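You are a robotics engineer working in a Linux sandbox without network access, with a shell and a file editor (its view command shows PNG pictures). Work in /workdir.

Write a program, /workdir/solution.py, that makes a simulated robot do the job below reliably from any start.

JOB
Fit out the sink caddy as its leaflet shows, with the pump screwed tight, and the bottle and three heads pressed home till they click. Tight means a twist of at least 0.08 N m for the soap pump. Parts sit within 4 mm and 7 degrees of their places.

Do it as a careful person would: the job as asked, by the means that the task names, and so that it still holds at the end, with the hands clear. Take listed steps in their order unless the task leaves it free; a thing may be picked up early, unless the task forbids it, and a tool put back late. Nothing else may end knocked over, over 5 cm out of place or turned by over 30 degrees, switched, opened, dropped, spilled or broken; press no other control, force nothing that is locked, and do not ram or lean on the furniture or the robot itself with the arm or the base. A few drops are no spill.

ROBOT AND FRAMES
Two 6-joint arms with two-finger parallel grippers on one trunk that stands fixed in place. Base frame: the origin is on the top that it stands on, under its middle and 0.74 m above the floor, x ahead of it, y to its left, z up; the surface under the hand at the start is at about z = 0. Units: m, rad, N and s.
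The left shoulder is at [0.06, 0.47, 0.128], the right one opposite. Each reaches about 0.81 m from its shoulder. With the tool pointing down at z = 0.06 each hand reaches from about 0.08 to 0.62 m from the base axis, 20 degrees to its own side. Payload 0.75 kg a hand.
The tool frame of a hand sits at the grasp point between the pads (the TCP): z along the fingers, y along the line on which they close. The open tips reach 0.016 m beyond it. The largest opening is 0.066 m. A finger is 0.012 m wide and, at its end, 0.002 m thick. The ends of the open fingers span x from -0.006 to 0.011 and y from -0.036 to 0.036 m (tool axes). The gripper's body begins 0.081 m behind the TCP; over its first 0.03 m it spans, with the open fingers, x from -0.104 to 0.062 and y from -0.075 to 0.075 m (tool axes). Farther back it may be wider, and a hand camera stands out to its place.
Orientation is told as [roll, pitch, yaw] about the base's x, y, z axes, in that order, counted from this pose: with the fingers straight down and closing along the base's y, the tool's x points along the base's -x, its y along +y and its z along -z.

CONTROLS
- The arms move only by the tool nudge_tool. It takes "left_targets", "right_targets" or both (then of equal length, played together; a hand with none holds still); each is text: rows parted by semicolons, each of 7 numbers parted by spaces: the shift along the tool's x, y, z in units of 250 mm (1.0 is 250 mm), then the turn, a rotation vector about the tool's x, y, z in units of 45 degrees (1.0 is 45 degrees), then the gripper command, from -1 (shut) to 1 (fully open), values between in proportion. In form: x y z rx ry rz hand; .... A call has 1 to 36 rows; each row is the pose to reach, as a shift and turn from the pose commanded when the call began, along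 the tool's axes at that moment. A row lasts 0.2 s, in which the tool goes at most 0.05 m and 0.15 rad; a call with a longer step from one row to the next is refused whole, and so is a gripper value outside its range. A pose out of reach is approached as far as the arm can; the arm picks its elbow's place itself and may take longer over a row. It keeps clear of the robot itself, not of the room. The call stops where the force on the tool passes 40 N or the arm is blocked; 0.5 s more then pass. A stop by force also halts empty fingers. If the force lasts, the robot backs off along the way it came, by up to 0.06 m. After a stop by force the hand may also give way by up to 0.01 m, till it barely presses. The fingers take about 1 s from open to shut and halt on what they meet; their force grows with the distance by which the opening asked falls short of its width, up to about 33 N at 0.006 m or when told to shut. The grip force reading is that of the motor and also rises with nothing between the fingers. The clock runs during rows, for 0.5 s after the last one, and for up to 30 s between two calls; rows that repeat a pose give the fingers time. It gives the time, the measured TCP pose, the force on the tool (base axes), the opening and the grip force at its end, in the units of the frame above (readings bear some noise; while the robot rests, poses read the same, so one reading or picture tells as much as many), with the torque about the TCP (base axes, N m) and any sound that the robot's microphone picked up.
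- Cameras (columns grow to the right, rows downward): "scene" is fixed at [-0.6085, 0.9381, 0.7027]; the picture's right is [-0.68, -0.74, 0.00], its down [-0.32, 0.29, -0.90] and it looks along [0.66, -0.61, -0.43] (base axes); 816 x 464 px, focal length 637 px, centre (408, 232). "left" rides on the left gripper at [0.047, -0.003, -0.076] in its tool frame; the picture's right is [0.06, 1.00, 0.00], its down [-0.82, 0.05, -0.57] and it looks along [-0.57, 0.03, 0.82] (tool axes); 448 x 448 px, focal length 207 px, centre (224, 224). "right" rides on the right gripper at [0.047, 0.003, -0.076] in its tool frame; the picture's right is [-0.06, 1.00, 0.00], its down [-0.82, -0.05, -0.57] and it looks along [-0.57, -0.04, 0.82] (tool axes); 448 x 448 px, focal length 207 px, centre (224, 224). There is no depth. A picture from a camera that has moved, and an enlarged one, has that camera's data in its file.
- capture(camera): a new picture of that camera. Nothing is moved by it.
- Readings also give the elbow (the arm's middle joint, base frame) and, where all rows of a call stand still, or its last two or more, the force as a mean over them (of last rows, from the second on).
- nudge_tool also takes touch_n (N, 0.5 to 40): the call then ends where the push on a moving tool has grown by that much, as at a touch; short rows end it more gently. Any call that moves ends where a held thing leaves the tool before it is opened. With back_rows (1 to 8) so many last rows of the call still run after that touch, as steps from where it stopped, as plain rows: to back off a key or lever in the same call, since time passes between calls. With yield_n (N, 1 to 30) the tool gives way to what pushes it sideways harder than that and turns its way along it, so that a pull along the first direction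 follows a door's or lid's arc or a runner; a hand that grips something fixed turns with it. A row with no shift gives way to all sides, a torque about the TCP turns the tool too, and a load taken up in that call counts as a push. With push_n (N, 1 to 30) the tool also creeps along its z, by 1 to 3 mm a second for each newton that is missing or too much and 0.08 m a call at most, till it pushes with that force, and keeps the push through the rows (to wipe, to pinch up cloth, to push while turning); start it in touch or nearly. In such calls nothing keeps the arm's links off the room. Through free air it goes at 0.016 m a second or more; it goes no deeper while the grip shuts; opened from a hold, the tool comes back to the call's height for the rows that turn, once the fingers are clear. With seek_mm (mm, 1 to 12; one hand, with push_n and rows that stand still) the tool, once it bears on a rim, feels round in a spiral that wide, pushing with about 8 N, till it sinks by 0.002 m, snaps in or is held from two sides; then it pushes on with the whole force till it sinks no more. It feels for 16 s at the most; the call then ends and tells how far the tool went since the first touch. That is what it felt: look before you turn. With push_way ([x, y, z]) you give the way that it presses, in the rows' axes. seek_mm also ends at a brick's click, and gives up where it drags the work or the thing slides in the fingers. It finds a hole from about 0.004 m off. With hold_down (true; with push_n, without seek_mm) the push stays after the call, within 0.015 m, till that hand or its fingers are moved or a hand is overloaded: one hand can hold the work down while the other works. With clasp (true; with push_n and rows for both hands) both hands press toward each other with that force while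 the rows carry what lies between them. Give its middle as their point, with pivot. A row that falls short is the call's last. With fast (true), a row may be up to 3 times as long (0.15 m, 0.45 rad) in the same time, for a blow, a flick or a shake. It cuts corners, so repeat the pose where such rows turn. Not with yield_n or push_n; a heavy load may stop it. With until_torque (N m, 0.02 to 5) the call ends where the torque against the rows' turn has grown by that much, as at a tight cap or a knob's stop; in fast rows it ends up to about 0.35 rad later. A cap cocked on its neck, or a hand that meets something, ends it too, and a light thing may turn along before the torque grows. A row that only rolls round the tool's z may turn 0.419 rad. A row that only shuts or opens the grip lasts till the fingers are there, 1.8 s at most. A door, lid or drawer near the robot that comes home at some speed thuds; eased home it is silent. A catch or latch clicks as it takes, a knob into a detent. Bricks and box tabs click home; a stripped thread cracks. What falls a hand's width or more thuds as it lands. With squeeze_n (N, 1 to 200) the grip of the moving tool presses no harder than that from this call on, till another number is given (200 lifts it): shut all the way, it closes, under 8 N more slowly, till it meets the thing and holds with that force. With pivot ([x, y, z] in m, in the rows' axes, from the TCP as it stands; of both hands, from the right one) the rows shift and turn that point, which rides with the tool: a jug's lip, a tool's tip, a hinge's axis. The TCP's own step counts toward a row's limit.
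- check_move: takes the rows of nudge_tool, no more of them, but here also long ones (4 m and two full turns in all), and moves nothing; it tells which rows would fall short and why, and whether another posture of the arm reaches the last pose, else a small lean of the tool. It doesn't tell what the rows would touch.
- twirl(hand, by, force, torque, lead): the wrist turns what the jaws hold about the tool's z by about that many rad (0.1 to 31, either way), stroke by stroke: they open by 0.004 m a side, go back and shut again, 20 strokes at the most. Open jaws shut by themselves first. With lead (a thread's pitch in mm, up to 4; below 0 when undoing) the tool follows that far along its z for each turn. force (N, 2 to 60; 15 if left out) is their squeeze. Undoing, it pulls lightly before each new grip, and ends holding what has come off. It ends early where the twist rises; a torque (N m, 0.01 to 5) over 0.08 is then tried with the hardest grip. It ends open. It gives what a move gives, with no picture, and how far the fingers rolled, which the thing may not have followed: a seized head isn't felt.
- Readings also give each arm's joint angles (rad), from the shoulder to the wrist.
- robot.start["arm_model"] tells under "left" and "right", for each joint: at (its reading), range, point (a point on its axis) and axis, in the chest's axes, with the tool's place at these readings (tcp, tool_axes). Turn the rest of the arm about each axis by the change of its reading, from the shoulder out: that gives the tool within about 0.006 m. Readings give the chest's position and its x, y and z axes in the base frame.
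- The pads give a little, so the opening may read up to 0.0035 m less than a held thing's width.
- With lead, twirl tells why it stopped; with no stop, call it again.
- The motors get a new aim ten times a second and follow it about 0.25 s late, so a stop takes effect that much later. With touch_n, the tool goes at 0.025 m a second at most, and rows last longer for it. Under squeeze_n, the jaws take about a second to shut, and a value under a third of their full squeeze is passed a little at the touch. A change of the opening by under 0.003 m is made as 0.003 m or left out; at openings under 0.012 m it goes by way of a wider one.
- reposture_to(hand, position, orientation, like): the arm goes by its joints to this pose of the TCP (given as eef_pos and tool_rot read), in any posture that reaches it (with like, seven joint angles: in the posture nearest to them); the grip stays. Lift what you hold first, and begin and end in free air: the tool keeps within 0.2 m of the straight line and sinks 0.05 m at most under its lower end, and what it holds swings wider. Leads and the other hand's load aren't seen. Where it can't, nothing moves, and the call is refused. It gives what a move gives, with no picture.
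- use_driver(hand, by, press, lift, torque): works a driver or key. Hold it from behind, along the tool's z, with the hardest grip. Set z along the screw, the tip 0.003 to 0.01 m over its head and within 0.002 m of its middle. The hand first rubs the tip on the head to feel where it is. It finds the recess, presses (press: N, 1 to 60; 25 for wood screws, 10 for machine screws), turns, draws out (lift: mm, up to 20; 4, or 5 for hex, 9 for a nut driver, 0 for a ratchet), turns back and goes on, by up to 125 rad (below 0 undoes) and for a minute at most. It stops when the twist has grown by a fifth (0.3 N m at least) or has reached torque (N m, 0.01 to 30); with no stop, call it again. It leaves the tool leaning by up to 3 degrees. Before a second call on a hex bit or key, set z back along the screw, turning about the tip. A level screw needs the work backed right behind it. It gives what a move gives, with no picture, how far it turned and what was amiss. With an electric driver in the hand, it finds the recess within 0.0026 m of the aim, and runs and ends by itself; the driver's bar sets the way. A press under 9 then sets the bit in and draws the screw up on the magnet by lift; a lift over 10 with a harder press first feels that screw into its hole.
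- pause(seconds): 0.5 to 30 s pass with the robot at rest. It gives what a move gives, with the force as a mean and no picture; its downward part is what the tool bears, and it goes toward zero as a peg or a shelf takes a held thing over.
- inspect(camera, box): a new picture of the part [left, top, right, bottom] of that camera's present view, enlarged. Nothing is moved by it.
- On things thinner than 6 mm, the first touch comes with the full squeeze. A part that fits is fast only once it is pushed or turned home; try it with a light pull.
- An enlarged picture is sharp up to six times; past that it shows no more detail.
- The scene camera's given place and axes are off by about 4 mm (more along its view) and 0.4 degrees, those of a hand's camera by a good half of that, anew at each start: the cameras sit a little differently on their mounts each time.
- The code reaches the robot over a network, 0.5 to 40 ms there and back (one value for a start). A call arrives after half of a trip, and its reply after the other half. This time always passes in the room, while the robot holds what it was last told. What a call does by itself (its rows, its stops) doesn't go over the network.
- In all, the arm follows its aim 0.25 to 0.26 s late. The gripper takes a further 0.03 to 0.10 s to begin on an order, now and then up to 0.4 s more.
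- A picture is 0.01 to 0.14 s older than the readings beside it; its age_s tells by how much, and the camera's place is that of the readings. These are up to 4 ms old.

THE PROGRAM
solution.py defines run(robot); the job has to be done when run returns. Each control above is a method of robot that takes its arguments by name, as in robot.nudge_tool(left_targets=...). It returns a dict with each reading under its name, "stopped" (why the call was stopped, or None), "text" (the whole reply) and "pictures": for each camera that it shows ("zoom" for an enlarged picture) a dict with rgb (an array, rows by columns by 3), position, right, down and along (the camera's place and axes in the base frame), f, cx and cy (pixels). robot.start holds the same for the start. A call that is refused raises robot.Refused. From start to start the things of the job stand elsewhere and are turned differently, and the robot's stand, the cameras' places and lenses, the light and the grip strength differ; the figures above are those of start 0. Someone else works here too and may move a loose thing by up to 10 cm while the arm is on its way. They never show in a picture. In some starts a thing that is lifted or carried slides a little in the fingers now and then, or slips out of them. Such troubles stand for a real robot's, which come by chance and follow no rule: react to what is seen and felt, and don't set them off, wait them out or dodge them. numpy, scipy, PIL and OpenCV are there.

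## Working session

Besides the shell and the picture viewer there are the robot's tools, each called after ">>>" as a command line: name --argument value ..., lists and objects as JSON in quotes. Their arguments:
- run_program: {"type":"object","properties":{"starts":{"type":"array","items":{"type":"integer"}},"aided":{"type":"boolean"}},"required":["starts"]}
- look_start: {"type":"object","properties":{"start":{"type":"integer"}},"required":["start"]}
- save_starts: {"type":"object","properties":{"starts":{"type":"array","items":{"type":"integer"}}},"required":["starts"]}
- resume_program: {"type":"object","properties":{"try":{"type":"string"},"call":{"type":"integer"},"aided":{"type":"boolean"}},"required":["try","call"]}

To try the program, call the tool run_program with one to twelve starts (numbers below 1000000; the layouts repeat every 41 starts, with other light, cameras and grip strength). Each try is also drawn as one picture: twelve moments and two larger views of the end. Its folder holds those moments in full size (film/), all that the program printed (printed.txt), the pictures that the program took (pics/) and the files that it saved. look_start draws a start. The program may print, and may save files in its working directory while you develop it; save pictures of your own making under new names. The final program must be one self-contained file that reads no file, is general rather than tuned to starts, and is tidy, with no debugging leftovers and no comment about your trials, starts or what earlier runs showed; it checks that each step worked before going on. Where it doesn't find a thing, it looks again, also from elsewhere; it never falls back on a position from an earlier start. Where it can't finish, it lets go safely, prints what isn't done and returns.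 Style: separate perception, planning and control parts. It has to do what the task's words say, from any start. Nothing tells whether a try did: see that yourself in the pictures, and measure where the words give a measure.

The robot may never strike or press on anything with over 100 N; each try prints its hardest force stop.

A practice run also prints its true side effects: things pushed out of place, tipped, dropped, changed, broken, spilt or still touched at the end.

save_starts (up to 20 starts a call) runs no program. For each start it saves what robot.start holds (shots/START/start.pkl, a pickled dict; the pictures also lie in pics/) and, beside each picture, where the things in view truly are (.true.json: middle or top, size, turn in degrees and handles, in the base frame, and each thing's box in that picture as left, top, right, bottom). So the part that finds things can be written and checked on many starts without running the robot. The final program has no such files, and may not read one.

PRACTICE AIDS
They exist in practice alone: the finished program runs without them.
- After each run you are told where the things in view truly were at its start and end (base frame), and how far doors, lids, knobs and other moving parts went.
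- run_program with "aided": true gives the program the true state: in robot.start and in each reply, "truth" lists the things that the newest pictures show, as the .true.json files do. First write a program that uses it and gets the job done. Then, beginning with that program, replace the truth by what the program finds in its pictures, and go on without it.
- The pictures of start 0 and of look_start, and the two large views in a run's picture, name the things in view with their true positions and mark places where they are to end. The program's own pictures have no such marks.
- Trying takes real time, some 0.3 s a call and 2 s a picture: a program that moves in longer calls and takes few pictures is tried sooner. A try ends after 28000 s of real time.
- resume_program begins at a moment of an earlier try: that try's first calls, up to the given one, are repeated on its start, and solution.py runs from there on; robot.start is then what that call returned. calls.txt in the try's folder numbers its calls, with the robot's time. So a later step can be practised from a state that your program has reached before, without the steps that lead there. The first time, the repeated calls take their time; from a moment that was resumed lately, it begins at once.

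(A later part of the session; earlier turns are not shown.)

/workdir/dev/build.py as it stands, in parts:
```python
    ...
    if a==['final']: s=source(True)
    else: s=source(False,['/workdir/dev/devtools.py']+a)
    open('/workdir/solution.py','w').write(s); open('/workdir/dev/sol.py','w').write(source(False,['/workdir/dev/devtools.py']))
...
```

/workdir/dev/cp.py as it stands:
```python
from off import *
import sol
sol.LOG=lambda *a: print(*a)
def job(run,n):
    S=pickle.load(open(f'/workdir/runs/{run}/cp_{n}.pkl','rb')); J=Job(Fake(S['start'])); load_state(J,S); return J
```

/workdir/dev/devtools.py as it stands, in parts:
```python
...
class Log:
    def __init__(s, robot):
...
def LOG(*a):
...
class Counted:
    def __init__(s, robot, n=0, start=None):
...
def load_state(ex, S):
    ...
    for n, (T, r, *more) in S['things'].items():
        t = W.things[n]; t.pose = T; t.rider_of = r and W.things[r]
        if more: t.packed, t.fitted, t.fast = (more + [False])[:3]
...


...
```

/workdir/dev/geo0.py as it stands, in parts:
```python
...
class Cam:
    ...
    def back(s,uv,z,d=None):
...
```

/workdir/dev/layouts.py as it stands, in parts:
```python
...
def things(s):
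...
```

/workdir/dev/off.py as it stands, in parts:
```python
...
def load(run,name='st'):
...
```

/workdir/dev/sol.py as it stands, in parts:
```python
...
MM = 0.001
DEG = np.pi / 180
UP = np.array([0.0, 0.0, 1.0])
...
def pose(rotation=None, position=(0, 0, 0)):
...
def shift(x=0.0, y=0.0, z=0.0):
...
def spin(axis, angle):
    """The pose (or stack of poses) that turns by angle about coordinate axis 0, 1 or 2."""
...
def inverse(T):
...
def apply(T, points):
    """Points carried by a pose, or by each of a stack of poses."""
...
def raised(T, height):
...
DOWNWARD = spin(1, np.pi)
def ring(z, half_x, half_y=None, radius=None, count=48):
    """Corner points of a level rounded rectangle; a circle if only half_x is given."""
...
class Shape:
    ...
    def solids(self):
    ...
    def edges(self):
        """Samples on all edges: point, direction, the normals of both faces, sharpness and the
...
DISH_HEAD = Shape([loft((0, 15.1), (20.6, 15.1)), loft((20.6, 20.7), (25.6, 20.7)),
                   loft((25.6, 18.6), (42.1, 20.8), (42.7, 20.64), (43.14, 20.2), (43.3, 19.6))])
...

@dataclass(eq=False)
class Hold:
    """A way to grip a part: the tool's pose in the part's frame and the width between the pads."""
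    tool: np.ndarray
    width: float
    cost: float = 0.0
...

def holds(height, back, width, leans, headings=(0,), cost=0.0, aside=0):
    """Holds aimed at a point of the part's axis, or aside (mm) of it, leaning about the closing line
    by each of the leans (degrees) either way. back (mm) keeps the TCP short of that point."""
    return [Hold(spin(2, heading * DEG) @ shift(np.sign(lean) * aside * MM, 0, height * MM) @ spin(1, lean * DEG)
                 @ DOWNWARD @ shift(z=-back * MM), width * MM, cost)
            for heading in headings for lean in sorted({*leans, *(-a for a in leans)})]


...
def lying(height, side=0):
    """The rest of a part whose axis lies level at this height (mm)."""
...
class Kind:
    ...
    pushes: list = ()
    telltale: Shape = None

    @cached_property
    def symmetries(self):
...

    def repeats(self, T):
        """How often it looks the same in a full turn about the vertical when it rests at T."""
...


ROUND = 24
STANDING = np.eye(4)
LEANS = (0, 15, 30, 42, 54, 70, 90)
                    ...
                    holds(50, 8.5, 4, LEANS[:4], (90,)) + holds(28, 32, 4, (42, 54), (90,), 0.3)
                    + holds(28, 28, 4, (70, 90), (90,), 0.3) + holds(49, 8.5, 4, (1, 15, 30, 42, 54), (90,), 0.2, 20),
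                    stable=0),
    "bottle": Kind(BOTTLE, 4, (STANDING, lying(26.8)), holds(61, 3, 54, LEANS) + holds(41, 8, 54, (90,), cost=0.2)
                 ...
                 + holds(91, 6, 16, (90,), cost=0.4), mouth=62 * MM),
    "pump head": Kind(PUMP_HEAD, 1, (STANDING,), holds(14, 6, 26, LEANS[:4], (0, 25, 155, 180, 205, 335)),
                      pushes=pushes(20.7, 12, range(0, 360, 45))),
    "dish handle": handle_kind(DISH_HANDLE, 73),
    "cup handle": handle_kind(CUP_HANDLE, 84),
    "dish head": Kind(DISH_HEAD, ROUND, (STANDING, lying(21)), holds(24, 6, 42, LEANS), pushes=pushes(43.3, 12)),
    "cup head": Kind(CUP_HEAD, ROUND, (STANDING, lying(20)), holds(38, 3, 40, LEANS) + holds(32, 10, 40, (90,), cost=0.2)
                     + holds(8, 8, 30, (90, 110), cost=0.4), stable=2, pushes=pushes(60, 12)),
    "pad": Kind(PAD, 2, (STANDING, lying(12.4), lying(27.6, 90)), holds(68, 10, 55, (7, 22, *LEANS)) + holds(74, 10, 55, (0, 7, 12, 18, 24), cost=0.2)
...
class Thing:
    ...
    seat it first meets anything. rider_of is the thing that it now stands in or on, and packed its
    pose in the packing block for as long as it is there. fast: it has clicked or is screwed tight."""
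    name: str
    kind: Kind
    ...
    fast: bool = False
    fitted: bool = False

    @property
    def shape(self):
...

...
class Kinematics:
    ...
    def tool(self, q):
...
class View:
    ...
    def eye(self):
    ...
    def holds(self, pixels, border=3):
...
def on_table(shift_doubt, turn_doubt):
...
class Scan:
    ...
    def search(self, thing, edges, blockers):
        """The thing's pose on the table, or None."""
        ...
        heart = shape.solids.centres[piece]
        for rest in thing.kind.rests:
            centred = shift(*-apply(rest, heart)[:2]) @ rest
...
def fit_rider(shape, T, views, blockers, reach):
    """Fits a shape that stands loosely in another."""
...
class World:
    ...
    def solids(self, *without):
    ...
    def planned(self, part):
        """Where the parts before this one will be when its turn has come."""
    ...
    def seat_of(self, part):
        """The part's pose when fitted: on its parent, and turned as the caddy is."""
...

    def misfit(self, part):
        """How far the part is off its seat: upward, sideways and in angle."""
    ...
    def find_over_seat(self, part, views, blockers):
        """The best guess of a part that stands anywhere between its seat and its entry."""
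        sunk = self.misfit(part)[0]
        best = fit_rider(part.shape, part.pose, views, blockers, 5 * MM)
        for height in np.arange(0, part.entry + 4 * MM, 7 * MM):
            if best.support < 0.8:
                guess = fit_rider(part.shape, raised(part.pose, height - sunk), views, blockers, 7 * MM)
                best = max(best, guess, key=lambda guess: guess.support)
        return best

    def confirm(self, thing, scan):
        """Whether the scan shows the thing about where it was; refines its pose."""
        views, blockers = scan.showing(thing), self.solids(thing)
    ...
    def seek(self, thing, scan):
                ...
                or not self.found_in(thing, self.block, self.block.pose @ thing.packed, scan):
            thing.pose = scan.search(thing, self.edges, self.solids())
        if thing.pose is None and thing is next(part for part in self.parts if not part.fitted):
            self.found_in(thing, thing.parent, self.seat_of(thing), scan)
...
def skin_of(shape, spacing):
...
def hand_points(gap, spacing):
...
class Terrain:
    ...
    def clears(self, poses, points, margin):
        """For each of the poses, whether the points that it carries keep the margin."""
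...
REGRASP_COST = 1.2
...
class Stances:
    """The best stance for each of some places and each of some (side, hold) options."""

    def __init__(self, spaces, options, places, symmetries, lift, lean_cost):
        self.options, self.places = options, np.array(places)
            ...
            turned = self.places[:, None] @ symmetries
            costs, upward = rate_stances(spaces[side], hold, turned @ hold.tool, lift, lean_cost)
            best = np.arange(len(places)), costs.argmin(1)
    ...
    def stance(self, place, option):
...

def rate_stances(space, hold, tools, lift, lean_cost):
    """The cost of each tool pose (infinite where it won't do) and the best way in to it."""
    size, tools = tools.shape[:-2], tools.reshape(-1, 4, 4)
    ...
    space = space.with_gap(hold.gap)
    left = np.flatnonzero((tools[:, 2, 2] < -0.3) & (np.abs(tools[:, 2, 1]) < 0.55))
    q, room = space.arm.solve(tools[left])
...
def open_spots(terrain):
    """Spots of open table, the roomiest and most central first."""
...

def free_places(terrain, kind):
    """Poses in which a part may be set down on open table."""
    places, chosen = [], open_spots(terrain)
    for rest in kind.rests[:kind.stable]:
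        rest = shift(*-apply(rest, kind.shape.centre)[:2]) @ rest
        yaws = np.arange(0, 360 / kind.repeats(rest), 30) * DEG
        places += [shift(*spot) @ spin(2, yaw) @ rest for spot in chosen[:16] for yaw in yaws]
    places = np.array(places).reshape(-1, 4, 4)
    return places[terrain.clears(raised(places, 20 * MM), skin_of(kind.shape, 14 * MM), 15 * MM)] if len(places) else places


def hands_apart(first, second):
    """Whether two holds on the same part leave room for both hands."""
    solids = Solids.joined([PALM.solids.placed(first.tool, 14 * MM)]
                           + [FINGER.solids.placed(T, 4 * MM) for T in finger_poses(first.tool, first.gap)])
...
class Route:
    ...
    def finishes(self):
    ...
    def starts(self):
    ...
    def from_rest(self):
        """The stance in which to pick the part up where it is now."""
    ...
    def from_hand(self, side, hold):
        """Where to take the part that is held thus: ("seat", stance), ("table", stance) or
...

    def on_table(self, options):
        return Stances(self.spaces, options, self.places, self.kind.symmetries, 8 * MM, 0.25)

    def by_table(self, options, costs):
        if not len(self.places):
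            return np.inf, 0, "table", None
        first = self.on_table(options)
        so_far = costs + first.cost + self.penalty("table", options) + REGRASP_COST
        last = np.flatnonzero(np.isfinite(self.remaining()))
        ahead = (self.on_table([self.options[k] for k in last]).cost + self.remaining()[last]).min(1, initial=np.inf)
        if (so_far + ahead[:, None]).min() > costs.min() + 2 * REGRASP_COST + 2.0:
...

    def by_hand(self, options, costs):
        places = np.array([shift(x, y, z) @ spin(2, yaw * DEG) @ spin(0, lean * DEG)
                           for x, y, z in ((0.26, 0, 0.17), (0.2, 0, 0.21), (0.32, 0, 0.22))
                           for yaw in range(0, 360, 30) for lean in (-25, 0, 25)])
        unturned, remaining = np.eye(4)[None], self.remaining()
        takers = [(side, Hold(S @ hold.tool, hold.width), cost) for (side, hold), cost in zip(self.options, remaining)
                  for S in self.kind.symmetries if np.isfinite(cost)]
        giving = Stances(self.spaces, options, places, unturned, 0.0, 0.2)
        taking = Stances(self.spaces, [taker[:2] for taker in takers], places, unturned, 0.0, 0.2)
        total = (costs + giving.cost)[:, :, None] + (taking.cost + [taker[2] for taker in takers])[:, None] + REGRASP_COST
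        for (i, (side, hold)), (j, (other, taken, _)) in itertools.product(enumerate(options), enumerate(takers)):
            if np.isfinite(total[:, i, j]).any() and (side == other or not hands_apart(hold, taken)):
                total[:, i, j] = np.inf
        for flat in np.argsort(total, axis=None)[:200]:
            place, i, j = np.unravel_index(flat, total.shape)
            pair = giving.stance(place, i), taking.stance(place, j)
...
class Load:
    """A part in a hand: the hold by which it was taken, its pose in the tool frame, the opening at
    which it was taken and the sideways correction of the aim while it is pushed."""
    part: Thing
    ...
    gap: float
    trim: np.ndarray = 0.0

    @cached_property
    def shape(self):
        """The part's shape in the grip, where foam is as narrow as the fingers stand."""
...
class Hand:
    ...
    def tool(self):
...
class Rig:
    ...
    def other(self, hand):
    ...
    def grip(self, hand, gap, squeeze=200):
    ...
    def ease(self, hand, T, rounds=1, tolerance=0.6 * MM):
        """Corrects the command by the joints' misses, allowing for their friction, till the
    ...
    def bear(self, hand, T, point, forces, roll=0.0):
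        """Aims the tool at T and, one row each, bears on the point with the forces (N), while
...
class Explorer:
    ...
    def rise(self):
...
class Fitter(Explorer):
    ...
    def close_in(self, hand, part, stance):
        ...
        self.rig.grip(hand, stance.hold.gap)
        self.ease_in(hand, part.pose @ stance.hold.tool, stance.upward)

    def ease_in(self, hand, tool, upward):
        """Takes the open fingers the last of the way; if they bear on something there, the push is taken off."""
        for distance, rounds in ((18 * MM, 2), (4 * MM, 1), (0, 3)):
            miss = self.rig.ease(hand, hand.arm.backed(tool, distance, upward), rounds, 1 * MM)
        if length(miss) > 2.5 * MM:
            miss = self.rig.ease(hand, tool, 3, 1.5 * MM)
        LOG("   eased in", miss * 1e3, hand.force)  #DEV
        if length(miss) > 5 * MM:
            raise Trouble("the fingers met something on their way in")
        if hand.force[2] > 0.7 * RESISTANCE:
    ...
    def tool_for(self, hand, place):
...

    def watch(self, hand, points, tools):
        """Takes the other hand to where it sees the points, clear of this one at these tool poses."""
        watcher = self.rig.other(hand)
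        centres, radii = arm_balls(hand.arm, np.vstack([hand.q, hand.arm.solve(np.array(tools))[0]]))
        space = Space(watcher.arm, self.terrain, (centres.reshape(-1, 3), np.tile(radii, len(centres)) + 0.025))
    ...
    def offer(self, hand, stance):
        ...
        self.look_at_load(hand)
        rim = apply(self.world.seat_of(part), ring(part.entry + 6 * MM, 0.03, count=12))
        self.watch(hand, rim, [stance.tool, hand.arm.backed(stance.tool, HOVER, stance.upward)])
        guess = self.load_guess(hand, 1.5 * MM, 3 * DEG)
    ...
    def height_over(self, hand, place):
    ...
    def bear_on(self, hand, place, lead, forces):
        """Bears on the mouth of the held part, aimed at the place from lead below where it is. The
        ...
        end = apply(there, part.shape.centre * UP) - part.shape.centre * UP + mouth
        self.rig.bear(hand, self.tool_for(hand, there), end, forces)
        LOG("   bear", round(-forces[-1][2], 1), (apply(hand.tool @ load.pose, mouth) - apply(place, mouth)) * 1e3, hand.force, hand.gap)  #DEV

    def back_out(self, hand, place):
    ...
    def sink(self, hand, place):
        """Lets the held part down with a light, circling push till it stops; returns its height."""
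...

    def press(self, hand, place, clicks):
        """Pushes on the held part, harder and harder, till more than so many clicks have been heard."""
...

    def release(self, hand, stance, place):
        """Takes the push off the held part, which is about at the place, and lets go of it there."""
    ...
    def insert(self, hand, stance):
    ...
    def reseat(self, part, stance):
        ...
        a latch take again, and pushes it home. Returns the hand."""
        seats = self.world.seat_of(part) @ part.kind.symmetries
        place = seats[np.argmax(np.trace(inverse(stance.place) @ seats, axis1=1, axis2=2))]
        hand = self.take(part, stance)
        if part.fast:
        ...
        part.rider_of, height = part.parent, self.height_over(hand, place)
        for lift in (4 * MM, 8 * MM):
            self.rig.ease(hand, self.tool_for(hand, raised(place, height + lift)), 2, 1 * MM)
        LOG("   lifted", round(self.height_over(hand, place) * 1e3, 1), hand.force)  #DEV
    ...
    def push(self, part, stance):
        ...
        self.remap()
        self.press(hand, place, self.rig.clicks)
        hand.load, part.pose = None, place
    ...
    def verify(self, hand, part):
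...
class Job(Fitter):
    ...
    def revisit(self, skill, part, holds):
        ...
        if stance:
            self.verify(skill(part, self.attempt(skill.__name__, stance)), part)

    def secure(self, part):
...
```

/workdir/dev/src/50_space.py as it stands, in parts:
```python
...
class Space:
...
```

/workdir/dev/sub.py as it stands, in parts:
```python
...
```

```bash
cd /workdir && awk '/CHECKPOINT pump head/{p=1} /CHECKPOINT dish handle/{p=0} p' runs/061_start21/log.txt | grep -v "   at \|caddy sup\|check_move" | cut -c1-120 | head -90;  python3 - <<'E'
import pickle
TT=pickle.load(open('/workdir/runs/061_start21/truths.pkl','rb'))
last=None
for n,T in TT:
        d=[(round(t['centre'][2],3),t['yaw'],t['tilt']) for t in T if t['name']=='pump head' and t['centre'][2]>0.12 and t['centre'][2]<0.15]
        if d!=last and len(d): print(n,*d[0],end=' | '); last=d
E
```

```text
CHECKPOINT pump head 533 t 777.9 cpu 68
   route pump head seat 1.12
   pick left lean 30 up 0.0 cost 0.83 [80.07 60.08 19.22]
  [59] pump head sup 0.93 seen 168 moved [-0.1 -0.2 -0. ] mm [-0.   0.  -0.2] deg
  [60] pump head sup 1.00 seen 156 moved [ 0.1  0.1 -0. ] mm [-0.   0.   0.2] deg
   eased in [-0.21  0.03  0.05] [ 0.3 -0.4  0.7]
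   grasp gap 0.0235
  [61] pump head in the hand sup 1.00 seen 114 moved [ 0.  -0.1 -1.1] mm [-1.1 -2.1  0.1] deg
CHECKPOINT picked 546 t 796.2 cpu 73
   route pump head seat 0.29
   seat left lean 31 up 0.0 cost 0.29 [291.54 193.76 140.66]
  [62] pump head in the hand sup 0.93 seen 116 moved [-0.1 -0.   0.4] mm [0.7 0.1 0.2] deg
  [65] pump sup 0.87 seen 487 moved [ 0.5 -0.6 -0.5] mm [-2.1 -1.2  0. ] deg
  [66] pump head sup 0.93 seen 400 moved [-0.2  0.1  0.4] mm [0.9 0.4 0.5] deg
   call 561 nudge_tool None {'heard': 'pop'}
   call 562 nudge_tool None {'heard': 'snap'}
   bear 2.0 [ 0.51 -0.66  8.06] [ 0.1 -1.3  5.7] 0.0235
   bear 2.0 [ 0.36 -0.33  6.46] [ 1.5 -1.9  5.8] 0.0235
   bear 2.0 [ 0.38 -0.25  6.25] [ 3.  -2.9  8.4] 0.0235
   bear 0.5 [ 0.38 -0.25  6.25] [ 2.37 -2.87  6.46] 0.0235
  [67] snap down
  [70] pump sup 0.94 seen 521 moved [0.1 0.3 0.9] mm [-0.   0.2 -0.3] deg
  [71] pump head sup 0.95 seen 643 moved [-0.1  0.  -0.2] mm [ 0.   0.3 -0.1] deg
   misfit [6.18 1.09 0.56]
CHECKPOINT released 574 t 830.3 cpu 75
   reseat left lean 2 up 0.0 cost 0.01 [289.71 197.97 148.13]
  [72] pump head sup 0.99 seen 184 moved [ 0.   0.1 -0.6] mm [ 0.2 -0.2 -0. ] deg
  [73] pump head sup 0.99 seen 198 moved [-0.1 -0.1  0.2] mm [-0.3 -0.2 -0.3] deg
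   eased in [ 0.09  0.11 -1.  ] [ 0.4 -0.7 -0.1]
   grasp gap 0.0238
   lifted 8.3 [-1.  -0.1  1.2]
   bear 2.0 [0.62 1.15 5.9 ] [0.  1.7 3.2] 0.0238
   bear 2.0 [1.12 0.62 5.92] [-0.3  1.2 10.9] 0.0238
   bear 10.0 [1.12 0.62 5.92] [ 0.72  0.24 13.38] 0.0238
   bear 14.0 [0.99 0.83 5.9 ] [ 1.01  0.36 16.76] 0.0238
   bear 18.0 [0.99 0.83 5.81] [ 2.46 -0.93 20.14] 0.0238
   bear 22.0 [0.99 0.83 5.71] [ 2.17 -0.42 25.76] 0.0238
   bear 26.0 [0.99 0.92 5.71] [ 3.03 -0.4  28.22] 0.0238
   bear 30.0 [1.   0.98 5.59] [ 2.14 -0.56 31.82] 0.0238
   bear 34.0 [1.   1.07 5.48] [ 3.52 -0.34 33.4 ] 0.0235
   call 602 nudge_tool None {'heard': 'pop'}
   bear 38.0 [1.44 1.16 4.49] [ 3.34 -1.61 32.57] 0.0235
   bear 42.0 [-2.87  3.91 -7.1 ] [ 3.19 -2.36 28.12] 0.0231
   bear 0.5 [-0.24 -0.74 -6.59] [0.02 0.68 9.17] 0.0231
  [74] snap down
  [77] pump sup 0.97 seen 160 moved [-0.  -1.1  0.1] mm [ 1.  -0.3 -0. ] deg
  [78] pump head sup 0.93 seen 356 moved [0.5 1.  3.7] mm [-1.9  1.4 -0.5] deg
   misfit [6.62 1.19 8.63]
   push left lean 7 up 0.0 cost 0.08 [288.74 197.18 166.39]
  [79] pump head sup 0.99 seen 214 moved [0.7 0.5 0. ] mm [-0.9  0.3  0.5] deg
  [80] pump head sup 0.99 seen 214 moved [-0.  -0.1  0.1] mm [-0.1 -0.   0.1] deg
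   eased in [ 0.63 -0.39  0.51] [ 1.8 -1.   4.7]
   bear 10.0 [ 0.23 -1.79 -0.78] [ 0.79 -1.49  9.48] 0.0119
   bear 14.0 [-0.17 -2.   -1.47] [ 1.2  -2.91 13.02] 0.0119
   bear 18.0 [-0.17 -1.21 -1.99] [ 1.34 -2.9  17.18] 0.0119
   bear 22.0 [-0.24 -0.91 -2.38] [ 1.03 -2.45 19.37] 0.0119
   call 630 nudge_tool None {'heard': 'snap'}
   bear 26.0 [-0.28 -0.72 -4.98] [ 1.23 -3.25 23.5 ] 0.0119
  [83] pump sup 0.97 seen 122 moved [-0.1  1.3  0.1] mm [ 1.2 -0.1 -0.2] deg
  [84] pump head sup 0.88 seen 400 moved [-0.1  0.8 -2. ] mm [ 4.1  1.  -0.4] deg
   misfit [2.71 2.3  8.28]
   reseat left lean 30 up 0.0 cost 0.31 [288.16 198.94  73.16]
  [85] bottle sup 0.99 seen 198 moved [ 0.4 -0.4  1.5] mm [ 1.  -1.4  1.6] deg
  [86] bottle sup 0.99 seen 194 moved [ 0.  -0.3 -0.1] mm [-0.2  0.1 -0.2] deg
   eased in [-0.   -0.49 -0.51] [-0.7 -0.6 -1.2]
   grasp gap 0.053
   lifted 7.3 [ 0.3 -2.9 -3.6]
   bear 2.0 [-0.79  0.31  4.2 ] [ 0.8 -1.8  0. ] 0.053
   bear 2.0 [-0.36  0.39  2.21] [ 0.3 -0.6 -0.1] 0.053
   bear 2.0 [-0.39  0.08 -0.41] [-0.2 -0.5  5.7] 0.053
   bear 2.0 [ 0.09 -0.48 -0.49] [-1.4  1.6  7.8] 0.053
   bear 10.0 [-0.13  0.18 -0.62] [ 0.22 -1.05 13.83] 0.053
   bear 14.0 [-0.3   0.43 -0.71] [ 0.73 -2.24 17.54] 0.053
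   bear 18.0 [-0.35  0.48 -0.72] [ 0.84 -4.39 18.47] 0.053
   bear 22.0 [-0.55  0.11 -0.91] [ 0.73 -4.95 21.88] 0.053
   call 662 nudge_tool None {'heard': 'snap'}
   bear 26.0 [ 0.28  0.56 -1.93] [  4.95 -10.42  21.99] 0.053
   bear 0.5 [ 0.17 -0.4  -1.87] [-2.56  1.3   3.06] 0.053
  [87] snap down
  [90] bottle sup 0.99 seen 392 moved [-0.  0.  0.] mm [ 0.2  0.  -0. ] deg
   misfit [-0.25  0.1   1.16]
556 0.149 -91.0 2 | 557 0.149 -91.0 1 | 559 0.148 -91.0 1 | 560 0.145 -91.0 1 | 561 0.142 -91.0 1 | 562 0.141 -91.0 1 | 563 0.139 -91.0 1 | 564 0.139 -91.0 2 | 589 0.14 -91.0 1 | 590 0.145 -91.0 2 | 591 0.149 -91.0 2 | 592 0.148 -91.0 2 | 593 0.145 -91.0 2 | 594 0.146 -91.0 2 | 596 0.145 -91.0 2 | 598 0.146 -91.0 2 | 602 0.146 -92.0 7 | 603 0.14 -93.0 12 | 604 0.141 -93.0 13 | 607 0.14 -93.0 9 | 625 0.14 -94.0 8 | 626 0.138 -94.0 2 | 627 0.137 -94.0 3 | 628 0.136 -94.0 5 | 630 0.134 -94.0 5 | 631 0.134 -94.0 7 | 651 0.137 -94.0 7 | 652 0.139 -94.0 7 | 653 0.141 -95.0 7 | 654 0.138 -95.0 6 | 655 0.136 -95.0 6 | 656 0.134 -94.0 6 | 657 0.134 -94.0 5 | 658 0.134 -94.0 6 | 659 0.134 -95.0 6 | 662 0.133 -95.0 5 | 708 0.133 -95.0 4 | 757 0.133 -95.0 3 | 766 0.134 -95.0 3 | 800 0.134 -95.0 2 | 859 0.134 -95.0 1 | 
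```

```bash
cd /workdir && cp -r dev/src dev/src_ctx9 && cat > /tmp/e.py <<'E'
import sys; sys.path.insert(0,'dev')
from sub import *
# A: seat hypothesis
between('45_world','    def misfit(self, part):','        away = ','''    def nearest_seat(self, part, T):
        """Of the part's poses when fitted, the one that is turned most like T."""
        seats = self.seat_of(part) @ part.kind.symmetries
        return seats[np.argmax(np.trace(inverse(T) @ seats, axis1=1, axis2=2))]

    def misfit(self, part):
        """How far the part is off its seat: upward, sideways and in angle."""
        off = inverse(self.nearest_seat(part, part.pose)) @ part.pose
''')
between('45_world','        sunk = self.misfit(part)[0]','    def confirm','''        sunk = self.misfit(part)[0]
        seated = fit_rider(part.shape, self.nearest_seat(part, part.pose), views, blockers, 4 * MM)
        best = fit_rider(part.shape, part.pose, views, blockers, 5 * MM)
        for height in np.arange(0, part.entry + 4 * MM, 7 * MM):
            if max(best.support, seated.support) < 0.8:
                guess = fit_rider(part.shape, raised(part.pose, height - sunk), views, blockers, 7 * MM)
                best = max(best, guess, key=lambda guess: guess.support)
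        return best if best.support > seated.support + 0.03 else seated

''')
# B: watch
sub('85_skills','''    def watch(self, hand, points, tools):
        """Takes the other hand to where it sees the points, clear of this one at these tool poses."""
        watcher = self.rig.other(hand)
''','''    def watch(self, hand, part, tools):
        """Takes the other hand to where it sees the part's seat, clear of this one at these tool poses."""
        watcher = self.rig.other(hand)
        points = apply(self.world.seat_of(part), ring(part.entry + 6 * MM, 0.03, count=12))
''')
sub('85_skills','''        rim = apply(self.world.seat_of(part), ring(part.entry + 6 * MM, 0.03, count=12))
        self.watch(hand, rim, [''','''        self.watch(hand, part, [''')
sub('90_job','''            self.verify(skill(part, self.attempt(skill.__name__, stance)), part)
''','''            hand = skill(part, self.attempt(skill.__name__, stance))
            with suppress(Trouble):
                self.watch(hand, part, [hand.tool])
            self.verify(hand, part)
''')
# C: whose click
sub('70_control','''    which it was taken and the sideways correction of the aim while it is pushed."""''','''    which it was taken, the sideways correction of the aim while it is pushed and whether it has
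    been heard to click in this grip."""''')
sub('70_control','''    trim: np.ndarray = 0.0
''','''    trim: np.ndarray = 0.0
    clicked: bool = False
''')
sub('85_skills','''        self.rig.bear(hand, self.tool_for(hand, there), end, forces)
''','''        clicks = self.rig.clicks
        self.rig.bear(hand, self.tool_for(hand, there), end, forces)
        load.clicked |= self.rig.clicks > clicks and self.height_over(hand, place) < 4 * MM
''')
between('85_skills','    def press(self','    def release','''    def press(self, hand, place):
        """Pushes on the held part, harder and harder, till it clicks."""
        load, force = hand.load, 10
        with suppress(Trouble):
            while not load.clicked and force < 50 and hand.force[2] < 35 and self.height_over(hand, place) > -4 * MM:
                self.bear_on(hand, place, 0, np.array([-force * UP] * 4))
                force += 4
        load.part.fast |= load.clicked

    def push_home(self, hand, place):
        """Takes the held part, which has entered, to its seat."""
        part = hand.load.part
        part.rider_of = part.parent
        if self.sink(hand, place) > 11 * MM and not part.fast:
            self.back_out(hand, place)
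        if part.fastening == "click":
            self.press(hand, place)

''')
sub('85_skills','self.press(hand, place, self.rig.clicks)','self.press(hand, place)')
# D
sub('85_skills','''        seats = self.world.seat_of(part) @ part.kind.symmetries
        place = seats[np.argmax(np.trace(inverse(stance.place) @ seats, axis1=1, axis2=2))]
''','''        place = self.world.nearest_seat(part, stance.place)
''')
sub('85_skills','''            self.rig.ease(hand, self.tool_for(hand, raised(place, height + lift)), 2, 1 * MM)''','''            self.rig.ease(hand, self.tool_for(hand, raised(place, min(height + lift, part.entry - 5 * MM))), 2, 1 * MM)''')
E
python3 /tmp/e.py; sed -n '1,/^def viewpoints/p' dev/src/50_space.py | sed -n '1,150p'
```

```text
# ======================================================================================
# Planning: free space, paths and viewpoints
# ======================================================================================

PARKED = np.array([0.0, -0.35, 1.6, 0.0, 1.85, 0.0])
JOINT_COST = np.array([1.2, 1.2, 1.0, 0.6, 0.6, 0.5])
HAND_BALLS = np.array([[0, 0, -5, 42], [0, 0, -45, 62], [0, 50, -82, 38], [0, -50, -82, 38],
                       [40, 0, -83, 30], [-60, 0, -118, 42], [-98, 0, -118, 40], [-8, 0, -120, 45],
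                       [-8, 0, -165, 45], [0, 0, -200, 45]]) * MM


@lru_cache(None)
def skin_of(shape, spacing):
    return shape.skin(spacing)[0]


@lru_cache(None)
def hand_points(gap, spacing):
    finger = skin_of(FINGER, spacing)
    return np.vstack([apply(T, finger) for T in finger_poses(np.eye(4), gap)])


def arm_balls(arm, q):
    """Centres and radii of balls around the upper arm (4), the forearm (4) and the hand."""
    upper, fore, _, tool = arm.links(q)
    along = np.outer([0.0, 0.09, 0.18, 0.27], UP)
    centres = np.concatenate([apply(upper, along), apply(fore, along), apply(tool, HAND_BALLS[:, :3])], -2)
    return centres, np.r_[[0.07] * 4, [0.055] * 4, HAND_BALLS[:, 3]]


def ball_gaps(first, second):
    (a, a_radii), (b, b_radii) = first, second
    return length(a[..., :, None, :] - b[..., None, :, :]) - a_radii[:, None] - b_radii


class Terrain:
    """A height map of the table with everything on it. Without edges the table is unexplored."""
    CELL, CORNER, SIZE = 2 * MM, np.array([-0.4, -0.9]), np.array([650, 900])

    def __init__(self, placed, edges):
        right, left = edges or NARROWEST
        x, y = np.meshgrid(*(self.CORNER[i] + self.CELL * np.arange(self.SIZE[i]) for i in (0, 1)),
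                           indexing="ij", sparse=True)
        self.heights = np.where((x > 0.78) | (y < right - 0.025), 0.9, 0.22 * (y > left + 0.02)).astype(np.float32)
        if edges is None:
            self.heights = np.maximum(self.heights, np.clip(2 * (x - 0.33), 0.14, 0.28)).astype(np.float32)
        for shape, T in placed:
            for cloud, planes in zip(shape.clouds, shape.solids.placed(T, MM).pieces()):
                self.draw(apply(T, cloud), planes)
        self.grown = {}

    def cells(self, points):
        return np.clip(((points[..., :2] - self.CORNER) / self.CELL + 0.5).astype(int), 0, self.SIZE - 1)

    def draw(self, cloud, planes):
        low, high = self.cells(cloud.min(0) - 2 * MM), self.cells(cloud.max(0) + 2 * MM) + 1
        x, y = (self.CORNER[i] + self.CELL * np.arange(low[i], high[i]) for i in (0, 1))
        top = np.full((len(x), len(y)), np.inf)
        bottom = -top
        for a, b, c, d in planes:
            level = -(a * x[:, None] + b * y + d) / (c if abs(c) > 1e-6 else 1e-6)
            if c > -1e-6:
                top = np.minimum(top, level)
            else:
                bottom = np.maximum(bottom, level)
        patch = self.heights[low[0]:high[0], low[1]:high[1]]
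        patch[...] = np.maximum(patch, np.where(top > bottom, top - MM, 0))

    def height(self, points, margin):
        """The greatest height within margin of each point."""
        size = 2 * int(margin / self.CELL + 0.25) + 1
        if size not in self.grown:
            self.grown[size] = cv2.dilate(self.heights, cv2.getStructuringElement(cv2.MORPH_ELLIPSE, (size, size)))
        cells = self.cells(points)
        return self.grown[size][cells[..., 0], cells[..., 1]]

    def clears(self, poses, points, margin):
        """For each of the poses, whether the points that it carries keep the margin."""
        free = np.ones(len(poses), bool)
        for some in np.array_split(np.arange(len(poses)), len(poses) * len(points) // 100000 + 1):
            placed = apply(poses[some], points)
            free[some] = np.all(placed[..., 2] > self.height(placed, margin) + margin, axis=-1)
        return free


class Space:
    """The room in which one arm may move, with its fingers this far apart and perhaps a load
    (its shape and its pose in the tool frame). other holds the balls around the other arm."""

    def __init__(self, arm, terrain, other=None, gap=OPEN, load=None):
        self.arm, self.terrain, self.other, self.gap, self.load = arm, terrain, other, round(gap, 3), load

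    def with_gap(self, gap):
        return Space(self.arm, self.terrain, self.other, gap, self.load)

    def spares_robot(self, q, margin):
        centres, radii = arm_balls(self.arm, q)
        free = ball_gaps((centres[:, :4], radii[:4]), (centres[:, 8:], radii[8:])).min((1, 2)) > 0.01
        from_foot = np.min(length(centres[:, 8:] - apply(self.arm.base, -0.12 * UP)) - radii[8:], 1)
        free &= from_foot > min(16 * margin, 0.14)
        if self.other is not None:
            free &= ball_gaps((centres, radii), self.other).min((1, 2)) > 0.02
        return free

    def fits_arm(self, q, margin):
        upper, fore = self.arm.links(q)[:2]
        return self.terrain.clears(fore, skin_of(FOREARM, 30 * MM), max(margin, 14 * MM)) \
            & self.terrain.clears(upper, UPPER_ARM.points[4:], 6 * MM)

    def fits_hand(self, q, margin):
        spacing, tool = 6 * MM if margin < 6 * MM else 14 * MM, self.arm.tool(q)
        free = self.terrain.clears(tool, hand_points(self.gap, spacing), margin)
        free[free] = self.terrain.clears(tool[free], skin_of(PALM, 14 * MM), max(margin, 6 * MM))
        if self.load:
            free[free] = self.terrain.clears(tool[free], apply(self.load[1], skin_of(self.load[0], spacing)), margin)
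        return free

    def allows(self, q, margin):
        free = self.spares_robot(q, margin)
        for check in (self.fits_hand, self.fits_arm):
            free[free] = check(q[free], margin)
        return free

    def escape(self, start):
        """A short way from a cramped posture to a free one, on which nothing gets worse."""
        for shoulder, elbow in ((-1, 0), (-0.5, -0.5), (0, -1), (0.4, -1), (1, -1.6)):
            way = start + 0.02 * np.arange(20)[:, None] * [0, shoulder, elbow, 0, 0, 0]
            free = np.array([check(way, 4 * MM) for check in (self.spares_robot, self.fits_hand, self.fits_arm)])
            end = np.argmax(free.all(0))
            if free[:, end].all() and free[free[:, 0], :end].all() and (free[2, 0] or shoulder >= 0):
                return way[:end + 1]
        raise Trouble("the arm is hemmed in")

    def passable(self, waypoints, margin):
        """Whether the way is free; the margin may be narrower close to its two ends."""
        q = densely(waypoints, 0.025)
        tips = self.arm.tool(q)[:, :3, 3]
        near = np.minimum(*(np.maximum(length(tips - tips[i]), 0.3 * length(q - q[i])) for i in (0, -1))) < 0.04
        return all(self.allows(some, keep).all() for some, keep in (
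            (q[~near][::5], margin), (q[~near], margin), (q[near], min(margin, 4 * MM))))

    def exits(self, q):
        """Postures to go by on leaving or reaching q: lifted by the shoulder, or straight up."""
        tools = np.array([raised(self.arm.tool(q), height) for height in (0.04, 0.09)])
        above, room = self.arm.solve(self.arm.within_reach(tools, tools[:, :3, 3], 0.3))
        return [lifted(q, by) for by in (0.0, 0.08, 0.18, 0.32, 0.5)] + list(above[(room > 0) & (travel(above - q) < 1)])

    def path(self, start, goal):
```

```bash
cd /workdir && cat > /tmp/e.py <<'E'
import sys; sys.path.insert(0,'dev')
from sub import *
sub('85_skills','''        for lift in (4 * MM, 8 * MM):
            self.rig.ease(hand, self.tool_for(hand, raised(place, min(height + lift, part.entry - 5 * MM))), 2, 1 * MM)''','''        for lifted_to in np.clip(part.entry - 5 * MM, height, height + np.array([4, 8]) * MM):
            self.rig.ease(hand, self.tool_for(hand, raised(place, lifted_to)), 2, 1 * MM)''')
sub('15_parts','''def holds(height, back, width, leans, headings=(0,), cost=0.0, aside=0):
    """Holds aimed at a point of the part's axis, or aside (mm) of it, leaning about the closing line
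    by each of the leans (degrees) either way. back (mm) keeps the TCP short of that point."""
    return [Hold(spin(2, heading * DEG) @ shift(np.sign(lean) * aside * MM, 0, height * MM) @ spin(1, lean * DEG)
                 @ DOWNWARD @ shift(z=-back * MM), width * MM, cost)
            for heading in headings for lean in sorted({*leans, *(-a for a in leans)})]
''','''def holds(height, back, width, leans, headings=(0,), cost=0.0, aside=0, frame=np.eye(4)):
    """Holds aimed at a point of the z axis of the frame (the part's own if left out), or aside (mm)
    of it, leaning about the closing line by each of the leans (degrees) either way. back (mm) keeps
    the TCP short of that point."""
    return [Hold(frame @ spin(2, heading * DEG) @ shift(np.sign(lean) * aside * MM, 0, height * MM)
                 @ spin(1, lean * DEG) @ DOWNWARD @ shift(z=-back * MM), width * MM, cost)
            for heading in headings for lean in sorted({*leans, *(-a for a in leans)})]
''')
sub('15_parts','''@dataclass(eq=False)
class Kind:
    """What is known about a sort of thing. turns: how often it looks the same in a full turn
    about its z. rests: its poses on a table; it may be set down in the first `stable` of them.
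    mouth:''','''def upturned(height):
    """The rest of a part of this height (mm) that stands on its head."""
    return shift(z=height * MM) @ spin(1, np.pi)


@dataclass(eq=False)
class Kind:
    """What is known about a sort of thing. turns: how often it looks the same in a full turn
    about its z. rests: its usual poses on a table; it may be set down in the first `stable` of them.
    spills: further poses, after a fall and on the way back from one.
    mouth:''')
sub('15_parts','''    telltale: Shape = None
''','''    telltale: Shape = None
    spills: tuple = ()
''')
sub('15_parts','''(90,), 0.2, 20),
                    stable=0),''','''(90,), 0.2, 20)
                    + holds(0, 18, 56, (0, 12), (90, 270), frame=shift(z=28 * MM) @ spin(1, np.pi / 2)), stable=0),''')
sub('15_parts','''(0, 25, 155, 180, 205, 335)),
                      pushes=pushes(20.7, 12, range(0, 360, 45))),''','''(0, 25, 155, 180, 205, 335))
                      + holds(14, 12, 53, (36, 54), (83, 97, 263, 277), 0.8, frame=shift(13.5 * MM))
                      + holds(11, 12.5, 53, (126, 144), (83, 97, 263, 277), 0.8, frame=shift(13.5 * MM)),
                      pushes=pushes(20.7, 12, range(0, 360, 45)), spills=(lying(12.9, 78), lying(12.9, -78), upturned(20.7))),''')
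sub('15_parts','''Kind(DISH_HEAD, ROUND, (STANDING, lying(21)), holds(24, 6, 42, LEANS), pushes=pushes(43.3, 12)),''','''Kind(DISH_HEAD, ROUND, (STANDING,), holds(24, 6, 42, (*LEANS, 126, 144)),
                      pushes=pushes(43.3, 12), spills=(lying(21), upturned(43.3))),''')
sub('15_parts','''holds(8, 8, 30, (90, 110), cost=0.4), stable=2, pushes=pushes(60, 12)),''','''holds(8, 8, 30, (90, 110, 135), cost=0.4), stable=2, pushes=pushes(60, 12), spills=(upturned(60),)),''')
sub('15_parts','''fast: it has clicked or is screwed tight."""''','''fast: it has clicked or is screwed tight.
    sought: it has been searched for before, so it may have fallen since."""''')
sub('15_parts','''    fitted: bool = False
''','''    fitted: bool = False
    sought: bool = False
''')
sub('40_detection','for rest in thing.kind.rests:','for rest in thing.kind.rests + thing.kind.spills * thing.sought:')
sub('45_world','''            thing.pose = scan.search(thing, self.edges, self.solids())
''','''            thing.pose, thing.sought = scan.search(thing, self.edges, self.solids()), True
''')
sub('55_regrasp','def __init__(self, spaces, options, places, symmetries, lift, lean_cost):','def __init__(self, spaces, options, places, symmetries, lift, lean_cost, slant=0.55):')
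sub('55_regrasp','turned @ hold.tool, lift, lean_cost)','turned @ hold.tool, lift, lean_cost, slant)')
sub('55_regrasp','''def rate_stances(space, hold, tools, lift, lean_cost):
    """The cost of each tool pose (infinite where it won't do) and the best way in to it."""''','''def rate_stances(space, hold, tools, lift, lean_cost, slant):
    """The cost of each tool pose (infinite where it won't do) and the best way in to it. slant is
    how much the closing line may rise."""''')
sub('55_regrasp','(np.abs(tools[:, 2, 1]) < 0.55)','(np.abs(tools[:, 2, 1]) < slant)')
between('55_regrasp','def free_places','def hands_apart','''def free_places(terrain, kind):
    """Poses in which a part may be set down on open table, and what each costs."""
    places, costs, chosen = [], [], open_spots(terrain)
    for rest, cost in [(rest, 0.0) for rest in kind.rests[:kind.stable]] + [(rest, 1.0) for rest in kind.spills if rest[2, 2] > -0.5]:
        rest = shift(*-apply(rest, kind.shape.centre)[:2]) @ rest
        yaws = np.arange(0, 360 / kind.repeats(rest), 30) * DEG
        places += [shift(*spot) @ spin(2, yaw) @ rest for spot in chosen[:16] for yaw in yaws]
        costs += [cost] * (len(places) - len(costs))
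    places = np.array(places).reshape(-1, 4, 4)
    free = terrain.clears(raised(places, 20 * MM), skin_of(kind.shape, 14 * MM), 15 * MM)
    return places[free], np.array(costs)[free]


''')
between('55_regrasp','    def on_table(self, options):','        first = self.on_table','''    def on_table(self, options):
        places, costs = self.places
        stances = Stances(self.spaces, options, places, self.kind.symmetries, 8 * MM, 0.25)
        stances.cost += costs[:, None] / 2
        return stances

    def by_table(self, options, costs):
        if not len(self.places[0]):
            return np.inf, 0, "table", None
''')
between('55_regrasp','    def by_hand(self','        total = (costs','''    def by_hand(self, options, costs):
        """The best handover. A plate that is held by its edges is tilted for it; where the taker
        can't finish, it may pass the plate back."""
        by_edges = options[0][1].width > 10 * MM
        places = np.array([shift(x, y, z) @ spin(2, yaw * DEG) @ spin(1, tilt * DEG) @ spin(0, lean * DEG)
                           for x, y, z in ((0.26, 0, 0.17), (0.2, 0, 0.21), (0.32, 0, 0.22))
                           for yaw in range(0, 360, 30) for lean in (-25, 0, 25) for tilt in ((-45, 45) if by_edges else (0,))])
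        unturned, remaining = np.eye(4)[None], self.remaining()
        if by_edges:
            remaining = np.minimum(remaining, remaining.min() + 3 * REGRASP_COST)
        takers = [(side, Hold(S @ hold.tool, hold.width), cost) for (side, hold), cost in zip(self.options, remaining)
                  for S in self.kind.symmetries if np.isfinite(cost) and hold.width < 10 * MM]
        giving = Stances(self.spaces, options, places, unturned, 0.0, 0.2, 0.85)
        taking = Stances(self.spaces, [taker[:2] for taker in takers], places, unturned, 0.0, 0.2, 0.85)
''')
sub('85_skills','''        self.ease_in(hand, part.pose @ stance.hold.tool, stance.upward)

''','''        self.ease_in(hand, part.pose @ stance.hold.tool, stance.upward)
        if apply(part.pose, part.shape.points)[:, 2].max() < 6 * MM:
            self.touch_table(hand, part.pose @ stance.hold.tool)

    def touch_table(self, hand, tool):
        """Lowers the fingertips from this pose onto the table, to take a flat thing by its edges."""
        for _ in range(2):
            self.rig.bear(hand, raised(tool, -3.5 * MM), tool[:3, 3], np.tile(-1.5 * UP, (3, 1)))
            LOG("   touch", (hand.tool - tool)[:3, 3] * 1e3, hand.force)  #DEV

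''')
sub('devtools',"t.pose = T; t.rider_of","t.sought = True; t.pose = T; t.rider_of")
E
python3 /tmp/e.py && python3 dev/build.py && cat > dev/t41.py <<'E'
from cp import *
import time
J=job('061_start27',245); W=J.world; p=W.things['first divider']; print(p.pose)
def show(s): return (s.side,'lean',round(np.degrees(np.arccos(-s.tool[2,2]))),'slant %.2f'%s.tool[2,1],round(s.cost,2),s.hold.width,(s.tool[:3,3]*1e3).round())
def chain(p):
    keep=p.pose,p.rider_of
    try:
      for _ in range(4):
        t=time.time(); s=J.route(p).from_rest(); print('  pick',show(s),round(time.time()-t,1)); side,hold=s.side,s.hold; p.pose=None
        for _ in range(3):
            t=time.time(); purpose,s=J.route(p).from_hand(side,hold)
            if purpose!='hand': break
            print('  hand',show(s[0]),show(s[1]),round(time.time()-t,1)); side,hold=s[1].side,s[1].hold
        print('  ',purpose,show(s),round(s.place[2,2],1),round(time.time()-t,1))
        if purpose=='seat': break
        p.pose=s.place
    except Trouble as e: print('  FAIL',e)
    p.pose,p.rider_of=keep
sol.LOG=lambda *a:0
chain(p)
p.pose=shift(.25,.25)@spin(2,1)@lying(1.9); chain(p)
J=job('061_start26',int(sys.argv[1])); W=J.world; p=W.things['first divider']; p.pose=shift(.28,-.1)@spin(2,1)@lying(1.9); p.rider_of=None; chain(p)
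for name in ('pump head','dish head','cup head'):
    p=W.things[name]
    for q,T in W.planned(p).items(): q.pose=T; q.rider_of=q.parent
    for r in p.kind.spills:
        print(name,r[2].round(2)); old=p.pose; p.pose=shift(.3,-.12)@spin(2,1)@r; chain(p); p.pose=old
E
cd dev; python3 t41.py $(grep -m1 "CHECKPOINT first" ../runs/061_start26/log.txt | cut -d' ' -f4)
```

```text
2921 lines
[[ 0.   -0.55 -0.84  0.32]
 [-0.   -0.84  0.55 -0.07]
 [-1.    0.   -0.    0.  ]
 [ 0.    0.    0.    1.  ]]
  FAIL no way was found to bring the first divider to its place
  pick ('left', 'lean', 12, 'slant 0.00', np.float64(0.72), 0.056, array([268., 272.,  20.])) 3.8
  hand ('left', 'lean', 51, 'slant 0.64', np.float64(1.46), 0.056, array([305.,  -4., 249.])) ('right', 'lean', 46, 'slant -0.71', np.float64(1.55), 0.004, array([316., -43., 263.])) 3.3
   seat ('right', 'lean', 15, 'slant -0.00', np.float64(0.06), 0.004, array([ 222., -198.,   67.])) 1.0 0.4
  pick ('right', 'lean', 12, 'slant 0.00', np.float64(0.75), 0.056, array([298., -78.,  20.])) 3.9
  hand ('right', 'lean', 51, 'slant 0.64', np.float64(1.51), 0.056, array([211.,  11., 239.])) ('left', 'lean', 46, 'slant -0.71', np.float64(1.54), 0.004, array([182.,  40., 253.])) 3.4
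   seat ('left', 'lean', 15, 'slant -0.00', np.float64(0.12), 0.004, array([ 95., 255.,  67.])) 1.0 0.4
pump head [-0.21  0.98  0.    0.01]
  FAIL no way was found to bring the pump head to its place
pump head [-0.21 -0.98  0.    0.01]
  FAIL no way was found to bring the pump head to its place
pump head [-0.    0.   -1.    0.02]
  FAIL no way was found to bring the pump head to its place
dish head [-1.    0.    0.    0.02]
  pick ('left', 'lean', 48, 'slant 0.00', np.float64(0.35), 0.042, array([315., -96.,  25.])) 0.5
   seat ('left', 'lean', 42, 'slant -0.00', np.float64(0.44), 0.042, array([202., 247., 133.])) 1.0 0.3
dish head [-0.    0.   -1.    0.04]
  pick ('right', 'lean', 54, 'slant 0.00', np.float64(0.32), 0.042, array([ 296., -117.,   23.])) 2.7
   table ('right', 'lean', 36, 'slant 0.00', np.float64(0.67), 0.042, array([239., -36.,  26.])) 0.0 2.2
  pick ('left', 'lean', 48, 'slant 0.00', np.float64(0.32), 0.042, array([246., -32.,  25.])) 0.5
   seat ('left', 'lean', 42, 'slant -0.00', np.float64(0.44), 0.042, array([202., 247., 133.])) 1.0 0.3
cup head [-0.    0.   -1.    0.06]
  pick ('right', 'lean', 45, 'slant -0.00', np.float64(0.62), 0.03, array([ 295., -118.,   58.])) 2.6
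   table ('right', 'lean', 45, 'slant 0.00', np.float64(0.66), 0.03, array([264., -49.,  26.])) 0.0 1.7
  pick ('left', 'lean', 48, 'slant 0.00', np.float64(0.31), 0.04, array([231., -30.,  22.])) 0.6
   seat ('left', 'lean', 42, 'slant -0.00', np.float64(0.45), 0.04, array([255., 234., 165.])) 1.0 0.4
```

```bash
cd /workdir/dev && cat > t42.py <<'E'
from cp import *
sol.LOG=lambda *a:0
J=job('061_start27',245); W=J.world; p=W.things['first divider']; o=J.in_the_way(p); print(o and o.name)
J=job('061_start26',int(sys.argv[1])); W=J.world; p=W.things['pump head']
for q,T in W.planned(p).items(): q.pose=T; q.rider_of=q.parent
for r in p.kind.spills:
    p.pose=shift(.3,-.12)@spin(2,1)@r; R=J.route(p); print(np.isfinite(R.starts.cost).sum(), [(k,R.options[k][0],round(c,2)) for k,c in enumerate(R.finishes.cost[0]) if np.isfinite(c) and R.options[k][1].width>.05])
    for h in p.kind.holds:
        T=p.pose@h.tool
        if h.width>.05 and T[2,2]<-.3: print('   ',T[2].round(3), (apply(T,hand_points(round(h.gap,3),.006))[:,2].min()*1e3).round(1))
E
python3 t42.py $(grep -m1 "CHECKPOINT first" ../runs/061_start26/log.txt | cut -d' ' -f4)
```

```text
dish head
0 [(42, 'left', np.float64(1.91)), (43, 'left', np.float64(1.47)), (52, 'left', np.float64(1.21)), (53, 'left', np.float64(1.65)), (56, 'left', np.float64(1.12))]
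    [-0.77  0.33 -0.56  0.02] -7.6
    [-0.56  0.33 -0.77  0.02] -7.3
    [-0.81  0.09 -0.59  0.02] -0.2
    [-0.59  0.09 -0.81  0.02] 0.1
    [ 0.56 -0.33 -0.77  0.02] -7.3
    [ 0.77 -0.33 -0.56  0.02] -7.6
    [ 0.59 -0.09 -0.81  0.02] 0.1
    [ 0.81 -0.09 -0.59  0.02] -0.2
    [ 0.56  0.33 -0.77  0.02] -6.9
    [ 0.77  0.33 -0.56  0.02] -7.3
    [ 0.59  0.09 -0.81  0.02] 0.5
    [ 0.81  0.09 -0.59  0.02] 0.1
    [-0.77 -0.33 -0.56  0.02] -7.4
    [-0.56 -0.33 -0.77  0.02] -6.9
    [-0.81 -0.09 -0.59  0.02] 0.1
    [-0.59 -0.09 -0.81  0.02] 0.5
0 [(42, 'left', np.float64(1.91)), (43, 'left', np.float64(1.47)), (52, 'left', np.float64(1.21)), (53, 'left', np.float64(1.65)), (56, 'left', np.float64(1.12))]
    [ 0.59  0.09 -0.81  0.02] 0.1
    [ 0.81  0.09 -0.59  0.02] -0.2
    [ 0.56  0.33 -0.77  0.02] -7.3
    [ 0.77  0.33 -0.56  0.02] -7.6
    [-0.81 -0.09 -0.59  0.02] -0.2
    [-0.59 -0.09 -0.81  0.02] 0.1
    [-0.77 -0.33 -0.56  0.02] -7.6
    [-0.56 -0.33 -0.77  0.02] -7.3
    [-0.81  0.09 -0.59  0.02] 0.1
    [-0.59  0.09 -0.81  0.02] 0.5
    [-0.77  0.33 -0.56  0.02] -7.4
    [-0.56  0.33 -0.77  0.02] -6.9
    [ 0.59 -0.09 -0.81  0.02] 0.5
    [ 0.81 -0.09 -0.59  0.02] 0.1
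    [ 0.56 -0.33 -0.77  0.02] -6.9
    [ 0.77 -0.33 -0.56  0.02] -7.3
12 [(42, 'left', np.float64(1.91)), (43, 'left', np.float64(1.47)), (52, 'left', np.float64(1.21)), (53, 'left', np.float64(1.65)), (56, 'left', np.float64(1.12))]
    [ 0.59  0.   -0.81  0.02] 2.9
    [ 0.81  0.   -0.59  0.02] 2.5
    [-0.81  0.   -0.59  0.02] 2.5
    [-0.59  0.   -0.81  0.02] 2.9
    [ 0.59  0.   -0.81  0.02] 2.9
    [ 0.81  0.   -0.59  0.02] 2.5
    [-0.81  0.   -0.59  0.02] 2.5
    [-0.59  0.   -0.81  0.02] 2.9
    [ 0.59 -0.   -0.81  0.02] 2.9
    [ 0.81 -0.   -0.59  0.02] 2.5
    [-0.81 -0.   -0.59  0.02] 2.5
    [-0.59 -0.   -0.81  0.02] 2.9
    [ 0.59 -0.   -0.81  0.02] 2.9
    [ 0.81 -0.   -0.59  0.02] 2.5
    [-0.81 -0.   -0.59  0.02] 2.5
    [-0.59 -0.   -0.81  0.02] 2.9
```

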